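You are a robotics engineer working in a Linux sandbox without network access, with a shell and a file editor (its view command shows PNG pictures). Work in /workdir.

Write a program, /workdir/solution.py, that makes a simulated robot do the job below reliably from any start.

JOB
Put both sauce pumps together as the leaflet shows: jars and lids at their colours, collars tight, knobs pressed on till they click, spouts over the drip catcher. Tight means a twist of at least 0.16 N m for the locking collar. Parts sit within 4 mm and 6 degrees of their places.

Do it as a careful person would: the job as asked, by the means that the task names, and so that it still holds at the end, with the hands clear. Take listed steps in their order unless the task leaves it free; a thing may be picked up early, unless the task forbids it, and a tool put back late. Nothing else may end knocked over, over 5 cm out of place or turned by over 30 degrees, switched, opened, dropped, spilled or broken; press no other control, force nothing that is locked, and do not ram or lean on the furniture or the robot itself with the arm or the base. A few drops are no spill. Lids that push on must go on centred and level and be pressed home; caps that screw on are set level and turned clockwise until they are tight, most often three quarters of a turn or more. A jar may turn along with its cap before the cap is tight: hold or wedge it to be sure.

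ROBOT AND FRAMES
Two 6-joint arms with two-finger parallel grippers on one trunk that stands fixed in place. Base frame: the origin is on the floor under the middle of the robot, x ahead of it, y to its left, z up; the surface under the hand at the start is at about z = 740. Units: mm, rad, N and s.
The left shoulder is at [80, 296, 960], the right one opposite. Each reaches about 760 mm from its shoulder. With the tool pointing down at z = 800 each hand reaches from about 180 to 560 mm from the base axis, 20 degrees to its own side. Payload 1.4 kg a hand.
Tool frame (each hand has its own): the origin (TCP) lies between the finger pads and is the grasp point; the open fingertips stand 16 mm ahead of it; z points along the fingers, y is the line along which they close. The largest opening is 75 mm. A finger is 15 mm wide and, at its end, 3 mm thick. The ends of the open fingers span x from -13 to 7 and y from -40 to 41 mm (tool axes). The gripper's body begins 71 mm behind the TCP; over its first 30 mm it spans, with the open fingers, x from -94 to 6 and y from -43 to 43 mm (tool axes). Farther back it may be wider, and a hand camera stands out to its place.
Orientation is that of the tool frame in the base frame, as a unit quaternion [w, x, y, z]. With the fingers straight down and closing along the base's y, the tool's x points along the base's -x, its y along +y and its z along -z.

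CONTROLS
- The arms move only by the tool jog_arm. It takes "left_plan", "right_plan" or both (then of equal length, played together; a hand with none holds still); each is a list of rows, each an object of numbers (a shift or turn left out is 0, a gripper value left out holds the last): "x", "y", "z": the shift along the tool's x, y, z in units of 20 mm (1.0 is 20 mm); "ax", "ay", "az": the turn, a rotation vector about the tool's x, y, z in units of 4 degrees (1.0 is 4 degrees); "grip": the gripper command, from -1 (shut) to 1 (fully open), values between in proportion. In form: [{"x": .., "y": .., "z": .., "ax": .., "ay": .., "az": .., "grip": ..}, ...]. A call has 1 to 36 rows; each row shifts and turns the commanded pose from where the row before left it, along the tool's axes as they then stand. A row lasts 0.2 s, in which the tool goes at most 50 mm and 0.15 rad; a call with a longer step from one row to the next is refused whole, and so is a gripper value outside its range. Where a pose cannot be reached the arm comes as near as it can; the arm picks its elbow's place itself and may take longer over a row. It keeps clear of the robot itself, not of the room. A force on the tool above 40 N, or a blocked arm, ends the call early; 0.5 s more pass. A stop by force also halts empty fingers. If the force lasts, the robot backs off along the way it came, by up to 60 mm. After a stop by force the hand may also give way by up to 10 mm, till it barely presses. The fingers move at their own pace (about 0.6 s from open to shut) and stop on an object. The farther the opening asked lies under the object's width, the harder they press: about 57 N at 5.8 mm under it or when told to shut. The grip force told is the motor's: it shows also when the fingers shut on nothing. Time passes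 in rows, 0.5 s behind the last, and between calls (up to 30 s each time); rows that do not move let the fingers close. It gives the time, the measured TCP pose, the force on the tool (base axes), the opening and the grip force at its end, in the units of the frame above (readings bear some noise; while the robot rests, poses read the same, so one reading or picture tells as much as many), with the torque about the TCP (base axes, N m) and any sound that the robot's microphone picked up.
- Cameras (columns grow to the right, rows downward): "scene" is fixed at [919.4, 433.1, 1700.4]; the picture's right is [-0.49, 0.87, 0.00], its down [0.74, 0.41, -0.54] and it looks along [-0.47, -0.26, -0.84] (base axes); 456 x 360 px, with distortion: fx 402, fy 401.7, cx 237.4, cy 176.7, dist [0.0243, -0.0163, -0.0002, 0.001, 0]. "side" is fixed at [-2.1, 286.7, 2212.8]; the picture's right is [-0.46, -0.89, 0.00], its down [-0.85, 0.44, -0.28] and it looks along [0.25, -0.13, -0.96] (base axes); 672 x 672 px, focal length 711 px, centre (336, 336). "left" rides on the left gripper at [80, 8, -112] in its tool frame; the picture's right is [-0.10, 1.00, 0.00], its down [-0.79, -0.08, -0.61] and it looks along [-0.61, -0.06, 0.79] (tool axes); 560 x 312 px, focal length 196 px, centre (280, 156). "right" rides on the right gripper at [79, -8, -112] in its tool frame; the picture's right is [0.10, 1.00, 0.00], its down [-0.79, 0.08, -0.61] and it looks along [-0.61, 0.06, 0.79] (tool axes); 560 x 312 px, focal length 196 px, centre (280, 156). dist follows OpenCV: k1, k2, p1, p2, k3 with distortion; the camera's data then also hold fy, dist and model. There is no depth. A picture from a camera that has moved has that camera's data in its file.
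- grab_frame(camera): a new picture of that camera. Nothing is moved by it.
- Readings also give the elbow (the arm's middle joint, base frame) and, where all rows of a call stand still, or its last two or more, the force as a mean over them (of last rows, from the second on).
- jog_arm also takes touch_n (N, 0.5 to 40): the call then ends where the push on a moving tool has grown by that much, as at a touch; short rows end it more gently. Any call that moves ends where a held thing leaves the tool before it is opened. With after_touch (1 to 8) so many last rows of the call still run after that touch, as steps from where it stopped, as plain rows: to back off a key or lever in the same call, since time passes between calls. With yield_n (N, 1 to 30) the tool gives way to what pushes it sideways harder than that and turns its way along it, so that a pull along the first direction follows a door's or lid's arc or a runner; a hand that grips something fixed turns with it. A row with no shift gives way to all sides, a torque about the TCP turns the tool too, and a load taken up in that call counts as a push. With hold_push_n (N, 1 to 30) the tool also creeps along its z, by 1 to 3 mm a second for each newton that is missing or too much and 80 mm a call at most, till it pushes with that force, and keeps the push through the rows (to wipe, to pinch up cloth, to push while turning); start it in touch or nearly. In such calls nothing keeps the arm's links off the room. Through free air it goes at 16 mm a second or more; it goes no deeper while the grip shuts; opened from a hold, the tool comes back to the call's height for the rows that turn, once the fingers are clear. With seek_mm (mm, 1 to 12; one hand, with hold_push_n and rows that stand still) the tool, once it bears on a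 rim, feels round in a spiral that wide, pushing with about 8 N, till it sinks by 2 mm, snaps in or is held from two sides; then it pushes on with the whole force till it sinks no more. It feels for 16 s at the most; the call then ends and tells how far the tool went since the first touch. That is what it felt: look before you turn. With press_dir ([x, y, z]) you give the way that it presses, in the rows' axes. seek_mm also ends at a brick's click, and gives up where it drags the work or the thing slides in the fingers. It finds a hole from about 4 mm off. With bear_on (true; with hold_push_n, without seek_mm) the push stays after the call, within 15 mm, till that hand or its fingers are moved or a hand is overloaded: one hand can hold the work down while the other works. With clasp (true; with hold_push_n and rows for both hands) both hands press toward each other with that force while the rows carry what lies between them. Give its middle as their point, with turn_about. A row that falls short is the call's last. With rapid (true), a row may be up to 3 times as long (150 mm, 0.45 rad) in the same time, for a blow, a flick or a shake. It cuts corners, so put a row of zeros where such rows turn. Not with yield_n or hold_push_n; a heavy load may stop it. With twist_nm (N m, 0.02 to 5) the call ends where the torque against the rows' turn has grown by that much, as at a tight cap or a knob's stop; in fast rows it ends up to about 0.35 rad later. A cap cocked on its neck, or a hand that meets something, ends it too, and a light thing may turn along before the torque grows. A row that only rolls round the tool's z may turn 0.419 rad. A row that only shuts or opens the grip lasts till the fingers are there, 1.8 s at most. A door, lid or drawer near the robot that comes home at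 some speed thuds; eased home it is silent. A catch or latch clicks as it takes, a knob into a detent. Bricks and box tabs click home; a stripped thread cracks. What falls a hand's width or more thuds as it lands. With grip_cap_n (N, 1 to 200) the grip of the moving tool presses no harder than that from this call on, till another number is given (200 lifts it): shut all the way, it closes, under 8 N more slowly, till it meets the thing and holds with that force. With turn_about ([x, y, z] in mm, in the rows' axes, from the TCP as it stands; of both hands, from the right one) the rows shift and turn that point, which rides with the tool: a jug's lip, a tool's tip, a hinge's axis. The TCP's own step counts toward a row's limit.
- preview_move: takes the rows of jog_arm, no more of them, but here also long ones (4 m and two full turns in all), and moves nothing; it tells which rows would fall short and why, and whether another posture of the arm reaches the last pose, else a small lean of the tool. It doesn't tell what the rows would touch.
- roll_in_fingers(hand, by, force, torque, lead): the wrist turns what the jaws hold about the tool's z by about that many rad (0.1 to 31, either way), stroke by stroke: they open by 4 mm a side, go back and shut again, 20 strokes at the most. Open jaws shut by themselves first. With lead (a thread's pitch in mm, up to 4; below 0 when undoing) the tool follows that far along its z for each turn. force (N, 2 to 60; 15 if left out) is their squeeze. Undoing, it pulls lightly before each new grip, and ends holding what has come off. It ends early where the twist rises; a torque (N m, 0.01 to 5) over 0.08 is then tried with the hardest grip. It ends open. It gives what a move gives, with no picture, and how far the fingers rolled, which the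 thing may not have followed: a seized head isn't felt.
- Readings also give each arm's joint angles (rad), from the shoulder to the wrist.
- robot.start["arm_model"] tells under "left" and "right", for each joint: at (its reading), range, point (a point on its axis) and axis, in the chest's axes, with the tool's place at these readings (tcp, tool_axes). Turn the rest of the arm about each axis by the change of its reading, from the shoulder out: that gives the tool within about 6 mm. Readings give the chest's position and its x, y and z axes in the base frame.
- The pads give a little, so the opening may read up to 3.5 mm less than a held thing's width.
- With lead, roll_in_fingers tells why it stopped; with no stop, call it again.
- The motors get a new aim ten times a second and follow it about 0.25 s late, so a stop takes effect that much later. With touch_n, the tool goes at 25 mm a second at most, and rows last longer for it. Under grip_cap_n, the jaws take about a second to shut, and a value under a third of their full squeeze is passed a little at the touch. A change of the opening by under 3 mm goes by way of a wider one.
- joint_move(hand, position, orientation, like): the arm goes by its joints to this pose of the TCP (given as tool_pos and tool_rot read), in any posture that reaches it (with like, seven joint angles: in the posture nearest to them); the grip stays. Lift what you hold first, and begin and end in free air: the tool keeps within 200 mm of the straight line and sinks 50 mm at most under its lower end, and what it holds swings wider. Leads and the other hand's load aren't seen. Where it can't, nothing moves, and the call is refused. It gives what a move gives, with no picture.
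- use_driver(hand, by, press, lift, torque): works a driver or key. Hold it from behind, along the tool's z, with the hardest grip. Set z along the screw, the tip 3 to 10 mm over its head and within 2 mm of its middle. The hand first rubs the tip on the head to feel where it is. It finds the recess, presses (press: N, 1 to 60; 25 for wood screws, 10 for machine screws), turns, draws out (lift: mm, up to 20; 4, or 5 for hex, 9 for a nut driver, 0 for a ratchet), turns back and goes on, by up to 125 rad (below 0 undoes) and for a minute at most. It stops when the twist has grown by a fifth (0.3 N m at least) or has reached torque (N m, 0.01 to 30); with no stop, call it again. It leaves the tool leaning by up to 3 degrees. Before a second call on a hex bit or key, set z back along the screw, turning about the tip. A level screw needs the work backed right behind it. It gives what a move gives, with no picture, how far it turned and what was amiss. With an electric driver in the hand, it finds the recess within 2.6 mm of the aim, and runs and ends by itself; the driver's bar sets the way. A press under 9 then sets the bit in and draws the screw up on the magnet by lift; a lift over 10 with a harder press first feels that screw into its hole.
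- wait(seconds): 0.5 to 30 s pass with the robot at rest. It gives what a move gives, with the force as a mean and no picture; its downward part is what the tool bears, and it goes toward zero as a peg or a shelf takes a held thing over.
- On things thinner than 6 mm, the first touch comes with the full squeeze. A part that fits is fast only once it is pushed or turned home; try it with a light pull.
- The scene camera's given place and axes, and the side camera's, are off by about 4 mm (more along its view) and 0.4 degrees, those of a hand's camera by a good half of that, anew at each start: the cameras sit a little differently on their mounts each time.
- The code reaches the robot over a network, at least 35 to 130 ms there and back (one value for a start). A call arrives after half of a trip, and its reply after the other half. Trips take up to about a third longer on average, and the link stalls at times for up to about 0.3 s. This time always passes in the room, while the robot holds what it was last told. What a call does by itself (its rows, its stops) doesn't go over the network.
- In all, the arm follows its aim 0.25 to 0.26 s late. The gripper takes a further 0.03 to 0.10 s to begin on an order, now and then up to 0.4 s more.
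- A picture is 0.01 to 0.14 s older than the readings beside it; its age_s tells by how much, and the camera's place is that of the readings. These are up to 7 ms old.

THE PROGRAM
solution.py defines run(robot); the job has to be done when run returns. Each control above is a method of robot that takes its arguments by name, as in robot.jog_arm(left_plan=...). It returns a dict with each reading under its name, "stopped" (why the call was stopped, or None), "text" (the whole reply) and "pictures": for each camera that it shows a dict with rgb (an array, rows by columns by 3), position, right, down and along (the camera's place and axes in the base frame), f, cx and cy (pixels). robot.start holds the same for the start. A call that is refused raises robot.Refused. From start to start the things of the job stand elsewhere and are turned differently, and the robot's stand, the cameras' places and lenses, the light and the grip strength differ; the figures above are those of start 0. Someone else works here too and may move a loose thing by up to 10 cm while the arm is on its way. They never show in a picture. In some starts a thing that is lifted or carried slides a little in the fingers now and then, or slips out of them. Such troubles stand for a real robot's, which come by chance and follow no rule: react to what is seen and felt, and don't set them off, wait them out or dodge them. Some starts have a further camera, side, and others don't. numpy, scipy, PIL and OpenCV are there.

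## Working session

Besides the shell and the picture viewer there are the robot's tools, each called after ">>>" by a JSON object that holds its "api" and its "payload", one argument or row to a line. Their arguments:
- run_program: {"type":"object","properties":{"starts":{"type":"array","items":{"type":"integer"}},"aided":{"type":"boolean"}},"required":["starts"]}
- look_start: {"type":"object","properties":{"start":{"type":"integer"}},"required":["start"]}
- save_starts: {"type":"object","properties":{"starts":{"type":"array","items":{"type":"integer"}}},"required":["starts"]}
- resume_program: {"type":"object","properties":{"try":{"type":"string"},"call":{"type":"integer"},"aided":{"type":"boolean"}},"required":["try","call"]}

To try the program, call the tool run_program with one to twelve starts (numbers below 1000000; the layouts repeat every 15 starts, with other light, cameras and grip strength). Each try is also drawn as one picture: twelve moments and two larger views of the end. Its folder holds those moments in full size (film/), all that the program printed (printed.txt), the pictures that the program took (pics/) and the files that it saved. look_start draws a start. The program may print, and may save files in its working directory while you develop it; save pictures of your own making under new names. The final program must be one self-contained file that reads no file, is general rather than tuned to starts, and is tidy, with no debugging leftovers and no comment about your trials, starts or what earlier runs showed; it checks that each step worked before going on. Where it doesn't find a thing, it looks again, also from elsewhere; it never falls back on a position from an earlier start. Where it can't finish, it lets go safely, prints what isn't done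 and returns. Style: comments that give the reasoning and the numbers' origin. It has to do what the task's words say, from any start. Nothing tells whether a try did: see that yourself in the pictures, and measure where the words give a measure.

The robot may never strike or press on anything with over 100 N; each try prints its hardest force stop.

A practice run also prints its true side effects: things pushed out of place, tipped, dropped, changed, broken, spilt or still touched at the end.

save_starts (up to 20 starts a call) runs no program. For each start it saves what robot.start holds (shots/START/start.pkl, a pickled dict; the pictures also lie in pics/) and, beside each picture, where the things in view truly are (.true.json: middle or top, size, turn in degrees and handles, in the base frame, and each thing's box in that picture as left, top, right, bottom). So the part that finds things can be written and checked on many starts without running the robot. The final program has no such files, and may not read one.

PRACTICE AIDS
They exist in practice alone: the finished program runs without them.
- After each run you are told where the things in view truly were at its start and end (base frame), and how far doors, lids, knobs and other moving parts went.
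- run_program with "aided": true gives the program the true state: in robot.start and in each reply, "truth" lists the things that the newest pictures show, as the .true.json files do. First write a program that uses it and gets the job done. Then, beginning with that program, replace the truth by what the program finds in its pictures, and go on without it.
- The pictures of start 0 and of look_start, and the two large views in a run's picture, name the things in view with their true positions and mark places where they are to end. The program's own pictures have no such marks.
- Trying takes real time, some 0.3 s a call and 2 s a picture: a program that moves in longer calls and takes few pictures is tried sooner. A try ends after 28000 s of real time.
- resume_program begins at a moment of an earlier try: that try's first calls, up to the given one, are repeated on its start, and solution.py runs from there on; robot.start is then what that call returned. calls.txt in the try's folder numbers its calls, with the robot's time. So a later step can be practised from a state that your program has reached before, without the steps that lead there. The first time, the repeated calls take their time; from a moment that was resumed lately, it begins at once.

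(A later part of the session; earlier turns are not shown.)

View /workdir/view/a.png

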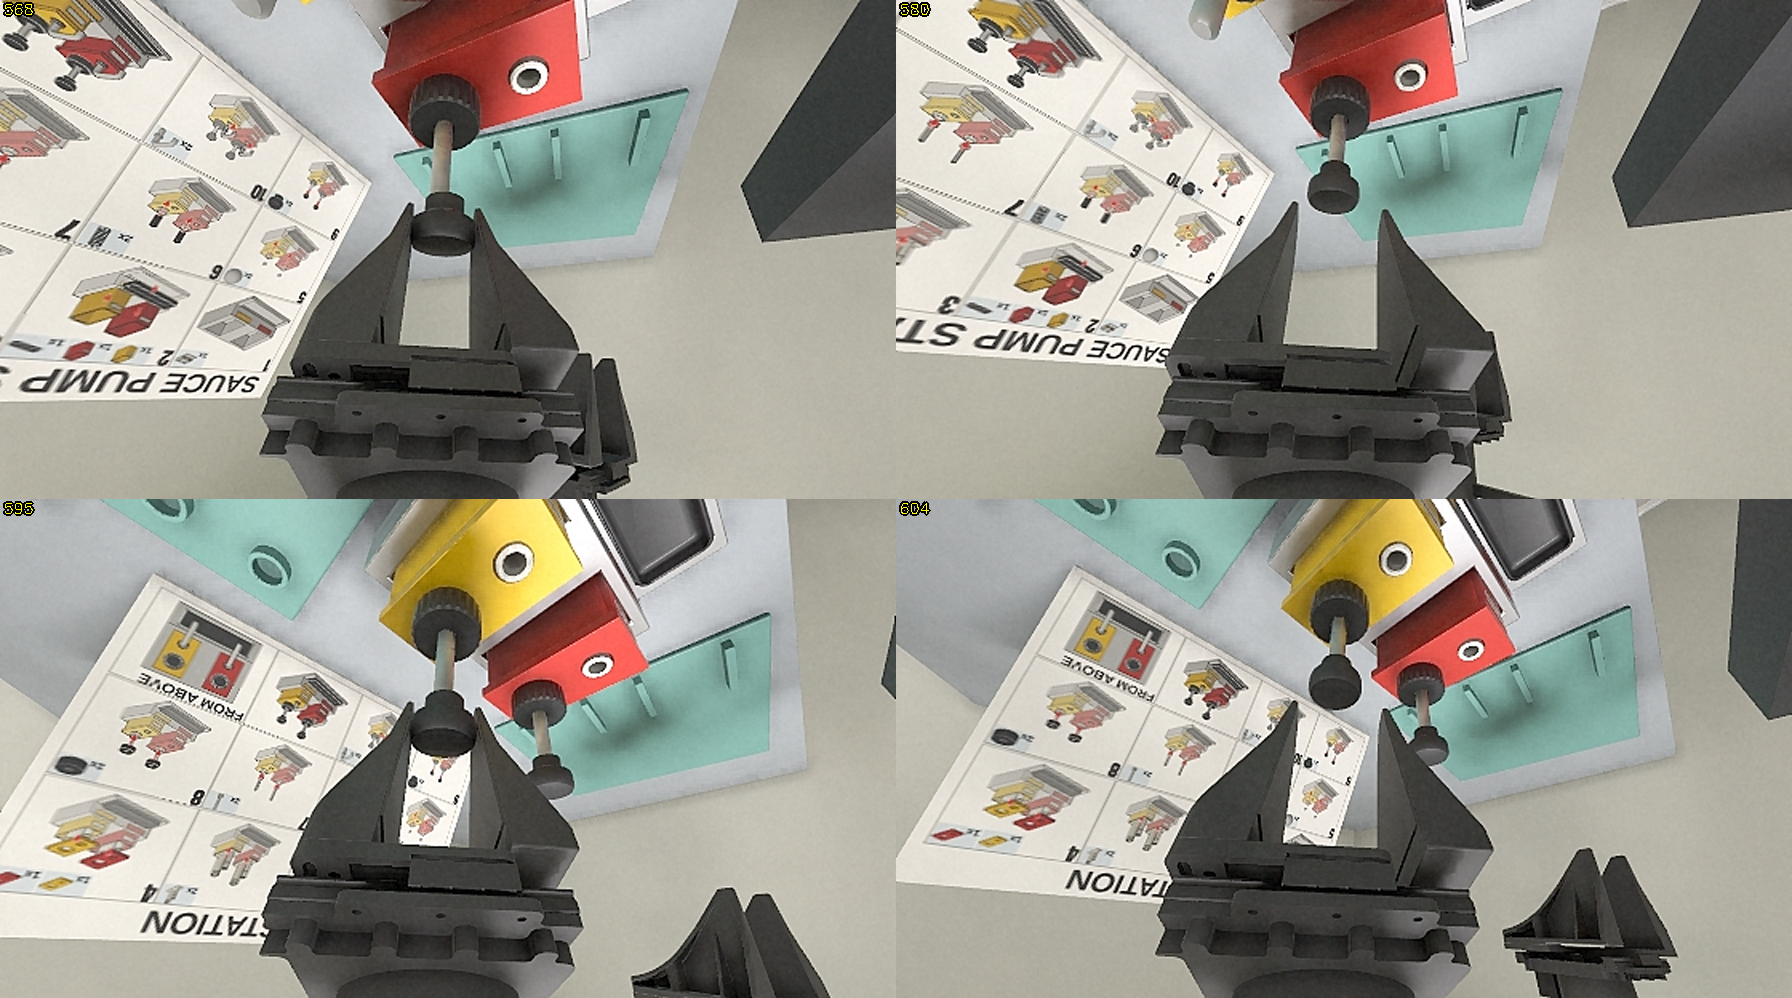

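```bash
cd /workdir; ls runs/021_start6/film runs/008_start6/looks | tr '\n' ' '; grep -n "LEG" runs/008_start6/log.txt | head
```

```text
runs/008_start6/looks: 102.pkl 104.pkl 106.pkl 112.pkl 114.pkl 119.pkl 121.pkl 123.pkl 128.pkl 130.pkl 132.pkl 135.pkl 138.pkl 140.pkl 142.pkl 147.pkl 149.pkl 151.pkl 158.pkl 161.pkl 163.pkl 165.pkl 171.pkl 173.pkl 175.pkl 178.pkl 181.pkl 183.pkl 185.pkl 188.pkl 190.pkl 192.pkl 199.pkl 202.pkl 204.pkl 206.pkl 210.pkl 212.pkl 214.pkl 222.pkl 225.pkl 38.pkl 40.pkl 46.pkl 48.pkl 50.pkl 55.pkl 57.pkl 59.pkl 67.pkl 70.pkl 73.pkl 75.pkl 78.pkl 80.pkl 85.pkl 87.pkl 89.pkl 92.pkl 94.pkl 96.pkl 99.pkl  runs/021_start6/film: 00_915s.png 01_964s.png 02_964s.png 03_1015s.png 04_1015s.png 05_1070s.png 06_1070s.png 07_1127s.png 08_1127s.png 09_1186s.png 10_1186s.png 11_1209s.png 36:  46   84 LEG catcher left True 1.60 2.00
84:  70  117 LEG red jar left False 1.50 53.40
105:  85  138 LEG red jar left True 0.00 53.40
136: 102  162 LEG yellow jar left False 1.50 53.40
160: 119  183 LEG yellow jar left True 0.00 53.40
193: 138  210 LEG body left True 0.70 29.60
230: 161  241 LEG body left True 0.30 29.60
264: 181  267 LEG red lid left True 1.00 56
299: 202  291 LEG yellow lid left True 1.00 56
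```

```bash
cd /workdir; wc -l src/*.py; ls runs | tail -30
```

```text
   189 src/arm.py
    80 src/dev.py
    42 src/explore_lib.py
    81 src/filter.py
   193 src/find.py
    79 src/grips.py
    86 src/hand.py
    59 src/job.py
   195 src/kin.py
    86 src/parts.py
   345 src/plan.py
    59 src/seats.py
   139 src/shape.py
   305 src/skills.py
   290 src/view.py
   177 src/world.py
    42 src/x1.py
    69 src/x2.py
    59 src/x3.py
  2575 total
004_start7
005_start0
005_start13
006_start0
007_start1
007_start11
007_start12
007_start13
007_start14
007_start2
007_start3
007_start4
007_start5
007_start7
007_start8
007_start9
008_start6
009_start6
010_start6
011_start6
012_start6
013_start6
014_start6
015_start6
016_start6
017_start6
018_start6
019_start6
020_start6
021_start6
```

```bash
cd /workdir; cat src/kin.py src/filter.py src/shape.py
```

```text
import math
import numpy as np
import cv2

UP = np.array([0.0, 0.0, 1.0])


def unit(v):
    v = np.asarray(v, float)
    return v / np.linalg.norm(v)


def rot(vector):
    """Rotation matrix of a rotation vector (rad)."""
    return cv2.Rodrigues(np.asarray(vector, float).reshape(3))[0]


def rotvec(R):
    """Rotation vector (rad) of a rotation matrix."""
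    w = np.array([R[2, 1] - R[1, 2], R[0, 2] - R[2, 0], R[1, 0] - R[0, 1]]) / 2
    s = np.linalg.norm(w)
    if s < 1e-3 and np.trace(R) > 1:
        return w
    return cv2.Rodrigues(np.ascontiguousarray(R))[0].ravel()


def rot_x(deg):
    return rot([math.radians(deg), 0, 0])


def rot_y(deg):
    return rot([0, math.radians(deg), 0])


def rot_z(deg):
    return rot([0, 0, math.radians(deg)])


def frame(p=(0, 0, 0), R=None):
    """4 x 4 pose from a position and a rotation matrix."""
    T = np.eye(4)
    T[:3, 3] = p
    if R is not None:
        T[:3, :3] = R
    return T


def inv(T):
    return frame(-T[:3, :3].T @ T[:3, 3], T[:3, :3].T)


def apply(T, points):
    return np.asarray(points, float) @ T[:3, :3].T + T[:3, 3]


def shifted(T, v):
    return frame(T[:3, 3] + v, T[:3, :3])


def nudge(T, step):
    """The pose T shifted (mm) and turned (rad) along its own axes."""
    return T @ frame(step[:3], rot(step[3:]))


def gap(A, B):
    """The step for which nudge(A, step) is B."""
    D = inv(A) @ B
    return np.concatenate([D[:3, 3], rotvec(D[:3, :3])])


def length(step):
    """The size of a step in mm; a turn counts as at the arm's usual 340 mm a rad."""
    return max(np.linalg.norm(step[:3]), 340 * np.linalg.norm(step[3:]))


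def adjoint(T):
    """Takes a small step along the axes of T to the same step along the axes that T is given in."""
    R = T[:3, :3]
    A = np.zeros((6, 6))
    A[:3, :3] = A[3:, 3:] = R
    A[:3, 3:] = np.cross(T[:3, 3], R.T).T
    return A


def between(A, B, part):
    """The pose that part of the way from A to B."""
    return nudge(A, gap(A, B) * part)


def nearest_rotation(M):
    U, _, Vt = np.linalg.svd(M)
    return U @ np.diag([1, 1, np.linalg.det(U @ Vt)]) @ Vt


def quat_to_matrix(q):
    w, x, y, z = unit(q)
    return np.array([[1 - 2 * (y * y + z * z), 2 * (x * y - w * z), 2 * (x * z + w * y)],
                     [2 * (x * y + w * z), 1 - 2 * (x * x + z * z), 2 * (y * z - w * x)],
                     [2 * (x * z - w * y), 2 * (y * z + w * x), 1 - 2 * (x * x + y * y)]])


def matrix_to_quat(R):
    v = rotvec(R)
    a = np.linalg.norm(v)
    return [math.cos(a / 2), *(v * (math.sin(a / 2) / a if a > 1e-9 else 0.5))]


def wrap(deg):
    return (deg + 180) % 360 - 180


DOWN = np.diag([-1.0, 1.0, -1.0])  # fingers straight down, camera on the robot's side

# Link lengths read off robot.start["arm_model"]; both arms are alike, and angles are used in the left arm's sense.
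SIDE = {'left': 1.0, 'right': -1.0}
SHOULDER_OFF, UPPER, FORE, FORE_BEND = 20.0, 264.0, math.hypot(245, 60), math.atan2(60, 245)
WRIST, TCP_IN_WRIST = 74.0, np.array([44.0, 0.0, 166.3])
Q_LOW = np.array([-2.58, -1.536, 0.035, -1.536, 0.035, -2.059])
Q_HIGH = np.array([2.58, 2.059, 3.054, 1.536, 3.107, 2.059])


def arm_base(hand):
    return np.array([60.0, 300.0 * SIDE[hand], 960.0])


def forward(hand, q):
    """Tool pose at the six joint angles, and a point and the axis of each joint."""
    c, s = math.cos(q[0]), math.sin(q[0])
    out, side = np.array([c, -s, 0.0]), np.array([s, c, 0.0])
    base = arm_base(hand)
    shoulder = base + SHOULDER_OFF * out
    elbow = shoulder + UPPER * (math.sin(q[1]) * out + math.cos(q[1]) * UP)
    a = q[1] + q[2] - math.pi / 2 - FORE_BEND
    knuckle = elbow + FORE * (math.cos(a) * out - math.sin(a) * UP)
    pitch = q[1] + q[2] + q[3] - math.pi
    down = -math.sin(pitch) * out - math.cos(pitch) * UP
    ahead = math.cos(pitch) * out - math.sin(pitch) * UP
    wrist = knuckle + WRIST * down
    b = q[4] - math.pi / 2
    z = math.cos(b) * down + math.sin(b) * side
    y0 = math.cos(b) * side - math.sin(b) * down
    x = -math.cos(q[5]) * ahead - math.sin(q[5]) * y0
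    y = math.cos(q[5]) * y0 - math.sin(q[5]) * ahead
    R = np.array([x, y, z]).T
    return (frame(wrist + R @ TCP_IN_WRIST, R), np.array([base, shoulder, elbow, knuckle, wrist, wrist]),
            np.array([-UP, side, side, side, ahead, -z]))


def inverse(hand, T):
    """Joint angles (elbow up) for a tool pose, or for a stack of them. Too far a pose gets the stretched arm."""
    x, y, z = T[..., :3, 0], T[..., :3, 1], T[..., :3, 2]
    w = T[..., :3, 3] - TCP_IN_WRIST[0] * x - TCP_IN_WRIST[2] * z - arm_base(hand)
    q0 = -np.arctan2(w[..., 1], w[..., 0])
    c, s = np.cos(q0), np.sin(q0)
    pitch = np.arctan2(s * z[..., 1] - c * z[..., 0], -z[..., 2])
    b = np.arcsin(np.clip(s * z[..., 0] + c * z[..., 1], -1, 1))
    r = np.hypot(w[..., 0], w[..., 1]) - SHOULDER_OFF + WRIST * np.sin(pitch)
    h = w[..., 2] + WRIST * np.cos(pitch)
    d = np.clip(np.hypot(r, h), 30, UPPER + FORE - 1e-6)
    q1 = np.arctan2(r, h) - np.arccos((UPPER ** 2 + d * d - FORE ** 2) / (2 * UPPER * d))
    q2 = math.pi + FORE_BEND - np.arccos((UPPER ** 2 + FORE ** 2 - d * d) / (2 * UPPER * FORE))
    ahead = np.stack([np.cos(pitch) * c, -np.cos(pitch) * s, -np.sin(pitch)], -1)
    q5 = np.arctan2(-(ahead * y).sum(-1), -(ahead * x).sum(-1))
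    return np.stack([q0, q1, q2, pitch + math.pi - q1 - q2, b + math.pi / 2, q5], -1)


def joint_room(q):
    """Angle (rad) left to the nearest joint stop or to the stretched elbow; negative where out of reach."""
    return np.minimum(np.minimum(q - Q_LOW, Q_HIGH - q).min(-1), (q[..., 2] - FORE_BEND - 0.25) / 2)


def swing(hand, A, B, pace=44.0):
    """Tool poses from A to B with the joints turning evenly, no farther apart than a row can go."""
    a, b = inverse(hand, A), inverse(hand, B)
    poses = [forward(hand, a + (b - a) * k / 8)[0] for k in range(9)]
    n = math.ceil(8 * max(length(gap(P, Q)) for P, Q in zip(poses, poses[1:])) / pace - 0.01)
    return [forward(hand, a + (b - a) * (k + 1) / n)[0] for k in range(n)]


def tool_jacobian(hand, q):
    """How the tool shifts and turns, along its own axes, with each joint."""
    T, points, axes = forward(hand, q)
    return np.hstack([np.cross(axes, T[:3, 3] - points) @ T[:3, :3], axes @ T[:3, :3]]).T


def gravity_torque(hand, q):
    """Torque (N m) of the links' weight about each joint, from rough masses (kg) at the links' middles."""
    T, points, axes = forward(hand, q)
    masses = [((points[2] + points[3]) / 2, 1.0, 3), (points[4], 0.8, 4), (apply(T, [-40, 0, -100]), 0.9, 6),
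              ((points[1] + points[2]) / 2, 1.2, 2)]
    torque = np.zeros(6)
    for at, mass, joints in masses:
        arm = at - points[:joints]
        torque[:joints] += 9.8e-3 * mass * (axes[:joints, 1] * arm[:, 0] - axes[:joints, 0] * arm[:, 1])
    return torque


# ---------------------------------------------------------------- keeping track of what is uncertain

class Node:
    """A pose that is refined by nudges along its own axes."""

    def __init__(self, T):
        self.T = T

    def correct(self, step):
        self.T = nudge(self.T, step)


ORIGIN = Node(np.eye(4))


def variances(mm, deg):
    """Covariance of a nudge from its spreads; each is one number or three."""
    return np.diag(np.concatenate([np.ones(3) * mm, np.ones(3) * np.radians(deg)]) ** 2 + 1e-10)


class Filter:
    """One Kalman filter over the arms' errors, the cameras' mounts, the pictures' poses and the things' poses. As it
    knows how their errors go together, a look at the work makes the hand's place against that work exact, even
    though neither is known well in the room. An error is written as terms: pairs of a member and a matrix."""

    def __init__(self):
        self.index, self.P = {}, np.zeros((0, 0))

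    def matrix(self, terms, size=6):
        J = np.zeros((size, len(self.P)))
        for member, D in terms:
            if member in self.index:
                J[:, self.index[member]] += D
        return J

    def put(self, member, terms, noise):
        """From now on the member's error is that of the terms, plus fresh noise."""
        J = self.matrix(terms, len(noise))
        shared = J @ self.P
        own = shared @ J.T + noise
        if member not in self.index:
            self.index[member] = len(self.P) + np.arange(len(noise))
            self.P = np.pad(self.P, (0, len(noise)))
        at = self.index[member]
        self.P[at, :J.shape[1]], self.P[:J.shape[1], at] = shared, shared.T
        self.P[np.ix_(at, at)] = (own + own.T) / 2

    def loosen(self, member, noise):
        self.put(member, [(member, np.eye(len(noise)))], noise)

    def drop(self, member):
        keep = np.ones(len(self.P), bool)
        keep[self.index.pop(member, [])] = False
        self.P = self.P[np.ix_(keep, keep)]
        self.index = {m: np.cumsum(keep)[at] - 1 for m, at in self.index.items()}

    def covariance(self, terms):
        J = self.matrix(terms)
        C = J @ self.P @ J.T
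        return (C + C.T) / 2 + variances(0.01, 0.003)

    def relation(self, a, b):
        """The pose of node b in the frame of node a, and its covariance."""
        T = inv(a.T) @ b.T
        return T, self.covariance([(b, np.eye(6)), (a, -adjoint(inv(T)))])

    def observe(self, a, b, T, information, pull=np.zeros(6)):
        """Takes in that b has the pose T in the frame of a. It is done thrice over, as the first steps are large."""
        step = np.zeros(len(self.P))
        for _ in range(3):
            A, B = [nudge(n.T, step[self.index[n]]) if n in self.index else n.T for n in (a, b)]
            J = self.matrix([(b, np.eye(6)), (a, -adjoint(inv(B) @ A))])
            shared = self.P @ J.T
            gain = shared @ np.linalg.inv(np.eye(6) + information @ J @ shared)
            step = gain @ (information @ (gap(inv(A) @ B, T) + J @ step) + pull)
        self.P -= gain @ information @ shared.T
        self.P = (self.P + self.P.T) / 2
        for member, at in self.index.items():
            member.correct(step[at])


# ---------------------------------------------------------------- shapes

def prism(x, y, half_x, half_y, z0, z1, corner=0.0):
    """An upright box with rounded corners."""
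    return (x, y, half_x, half_y, z0, z1, corner)


def disc(x, y, radius, z0, z1):
    return prism(x, y, radius, radius, z0, z1, radius)


def prism_distance(prisms, p):
    """Signed distance of the points p to the nearest of the prisms."""
    x, y, hx, hy, z0, z1, r = prisms.T[:, :, None]
    dx, dy = np.abs(p[:, 0] - x) - (hx - r), np.abs(p[:, 1] - y) - (hy - r)
    side = np.hypot(np.maximum(dx, 0), np.maximum(dy, 0)) + np.minimum(np.maximum(dx, dy), 0) - r
    dz = np.maximum(z0 - p[:, 2], p[:, 2] - z1)
    return (np.hypot(np.maximum(side, 0), np.maximum(dz, 0)) + np.minimum(np.maximum(side, dz), 0)).min(0)


def bar_distance(p, a, b, radius):
    a, b = np.asarray(a, float), np.asarray(b, float)
    t = np.clip((p - a) @ (b - a) / max((b - a) @ (b - a), 1e-9), 0, 1)
    return np.linalg.norm(p - a - t[:, None] * (b - a), axis=1) - radius


def spread(a, b, step):
    """Evenly spaced points between a and b, short of both ends."""
    a, b = np.array(a, float), np.array(b, float)
    n = max(1, round(np.linalg.norm(b - a) / step))
    return a + (b - a) * ((np.arange(n) + 0.5) / n)[:, None]


class Shape:
    """A part as prisms less hollows, plus round bars. It gives distances (for sight lines and for the room that the
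    hand needs) and the edges that a camera can see of it."""

    def __init__(self, solid, hollow=(), bars=(), lines=(), step=2.0, slack=0.0, core=None, tube=None):
        self.core, self.tube = core, tube  # further cues for a fit, see Core and Gleam
        self.slack = slack  # mm by which its seen edges may stray, as on a coil of wire
        self.solid = np.array(solid, float).reshape(-1, 7)
        self.hollow = np.array(hollow, float).reshape(-1, 7) + [0, 0, 0, 0, -0.01, 0.01, 0]
        # A hollow that reaches a face is cut well through it.
        for h in self.hollow:
            for k, way in ((4, -1), (5, 1)):
                if prism_distance(self.solid, np.array([[h[0] + h[2] - 0.1, h[1], h[k] + 0.3 * way]]))[0] > 0:
                    h[k] += 60 * way
        self.bars = [(np.array(a, float), np.array(b, float), r) for a, b, r in bars]
        rows = []  # point, direction, radius: an edge has radius 0, else the point is on the axis of something round

        def line(a, b, radius=0.0):
            rows.extend([*p, *unit(np.subtract(b, a)), radius] for p in spread(a, b, step))

        for x, y, hx, hy, z0, z1, r in list(solid) + list(hollow):
            corners = [(x + sx * (hx - r), y + sy * (hy - r)) for sx, sy in ((1, 1), (-1, 1), (-1, -1), (1, -1))]
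            for k, c in enumerate(corners):
                if k == 0 or hx > r:
                    line((*c, z0), (*c, z1), r)
                n, out = corners[(k + 1) % 4], r * rot_z(90 * k + 90)[:2, 0]
                for z in (z0, z1):
                    if c != n:
                        line((*(c + out), z), (*(n + out), z))
                    if r:
                        for a in spread([k * math.pi / 2], [(k + 1) * math.pi / 2], min(step / r, 0.3))[:, 0]:
                            rows.append([c[0] + r * math.cos(a), c[1] + r * math.sin(a), z, -math.sin(a), math.cos(a), 0, 0])
        for a, b, r in self.bars:
            if (a != b).any():
                line(a, b, r)
        for a, b in lines:
            line(a, b)
        self.rows = np.array(rows, float).reshape(-1, 7)
        ends = [(x + s * hx, y + s * hy, z) for x, y, hx, hy, z0, z1, r in solid for s, z in ((-1, z0), (1, z1))]
        ends += [p + s * r for a, b, r in self.bars for p in (a, b) for s in (-1, 1)]
        self.low, self.high = np.min(ends, 0), np.max(ends, 0)
        self.middle, self.radius = (self.low + self.high) / 2, np.linalg.norm(self.high - self.low) / 2

    def distance(self, p):
        d = prism_distance(self.solid, p) if len(self.solid) else np.full(len(p), 1e3)
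        if len(self.hollow):
            d = np.maximum(d, -prism_distance(self.hollow, p))
        for bar in self.bars:
            d = np.minimum(d, bar_distance(p, *bar))
        return d

    def surface(self, step):
        """Points all over its surface, about step apart: those of a grid that lie near, drawn on to it."""
        axes = [np.linspace(a - 0.1, b + 0.1, math.ceil((b - a) / step) + 1) for a, b in zip(self.low, self.high)]
        p = np.stack(np.meshgrid(*axes), -1).reshape(-1, 3)
        p = p[np.abs(self.distance(p)) < 0.6 * step]
        slope = np.stack([self.distance(p + e) - self.distance(p - e) for e in 0.05 * np.eye(3)], 1)
        p = p - self.distance(p)[:, None] * slope / (np.linalg.norm(slope, axis=1, keepdims=True) + 1e-9)
        p = np.vstack([p, self.rows[self.rows[:, 6] == 0, :3]])
        return p[np.abs(self.distance(p)) < 0.5]

    def blocks(self, p, eye, margin=-0.25):
        """Which of the points p it hides from the eye; the rays are walked in steps of the free distance."""
        ray = eye - p
        length = np.linalg.norm(ray, axis=1)
        ray = ray / length[:, None]
        safe = np.where(np.abs(ray) < 1e-9, 1e-9, ray)
        a, b = (self.low - 3 - p) / safe, (self.high + 3 - p) / safe
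        t, end = np.maximum(np.minimum(a, b).max(1), 0.8), np.minimum(np.maximum(a, b).min(1), length)
        hidden = np.zeros(len(p), bool)
        live = np.flatnonzero(t < end)
        while len(live):
            d = self.distance(p[live] + t[live, None] * ray[live]) - margin
            hidden[live[d < 0]] = True
            t[live] += np.maximum(d, 1.0 + 0.02 * t[live])
            live = live[(d >= 0) & (t[live] < end[live])]
        return hidden

    def outline(self, eye):
        """Points and directions of all edges, and of the outlines of round pieces as seen from the eye."""
        sharp, round_ = self.rows[self.rows[:, 6] == 0], self.rows[self.rows[:, 6] > 0]
        points, along = [sharp[:, :3]], [sharp[:, 3:6]]
        c, t, r = round_[:, :3], round_[:, 3:6], round_[:, 6:]
        to_eye = eye - c
        to_eye -= (to_eye * t).sum(1, keepdims=True) * t
        far = np.maximum(np.linalg.norm(to_eye, axis=1, keepdims=True), 1e-6)
        cos = np.minimum(r / far, 1)
        for s in (-1, 1):
            points.append(c + r * (cos * to_eye + s * np.sqrt(1 - cos ** 2) * np.cross(t, to_eye)) / far)
            along.append(t)
        for a, b, r in self.bars:
            if (a == b).all():
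                w, cos = unit(eye - a), r / np.linalg.norm(eye - a)
                u = unit(np.cross(w, [0.31, 0.83, 0.07]))
                angle = np.linspace(0, 2 * math.pi, 32, endpoint=False)[:, None]
                out = np.cos(angle) * u + np.sin(angle) * np.cross(w, u)
                points.append(a + r * (cos * w + math.sqrt(1 - cos ** 2) * out))
                along.append(np.cross(w, out))
        return np.vstack(points), np.vstack(along)

    def visible(self, points, eye):
        ok = np.abs(self.distance(points)) < 0.35
        ok[ok] = ~self.blocks(points[ok], eye)
        return ok
```

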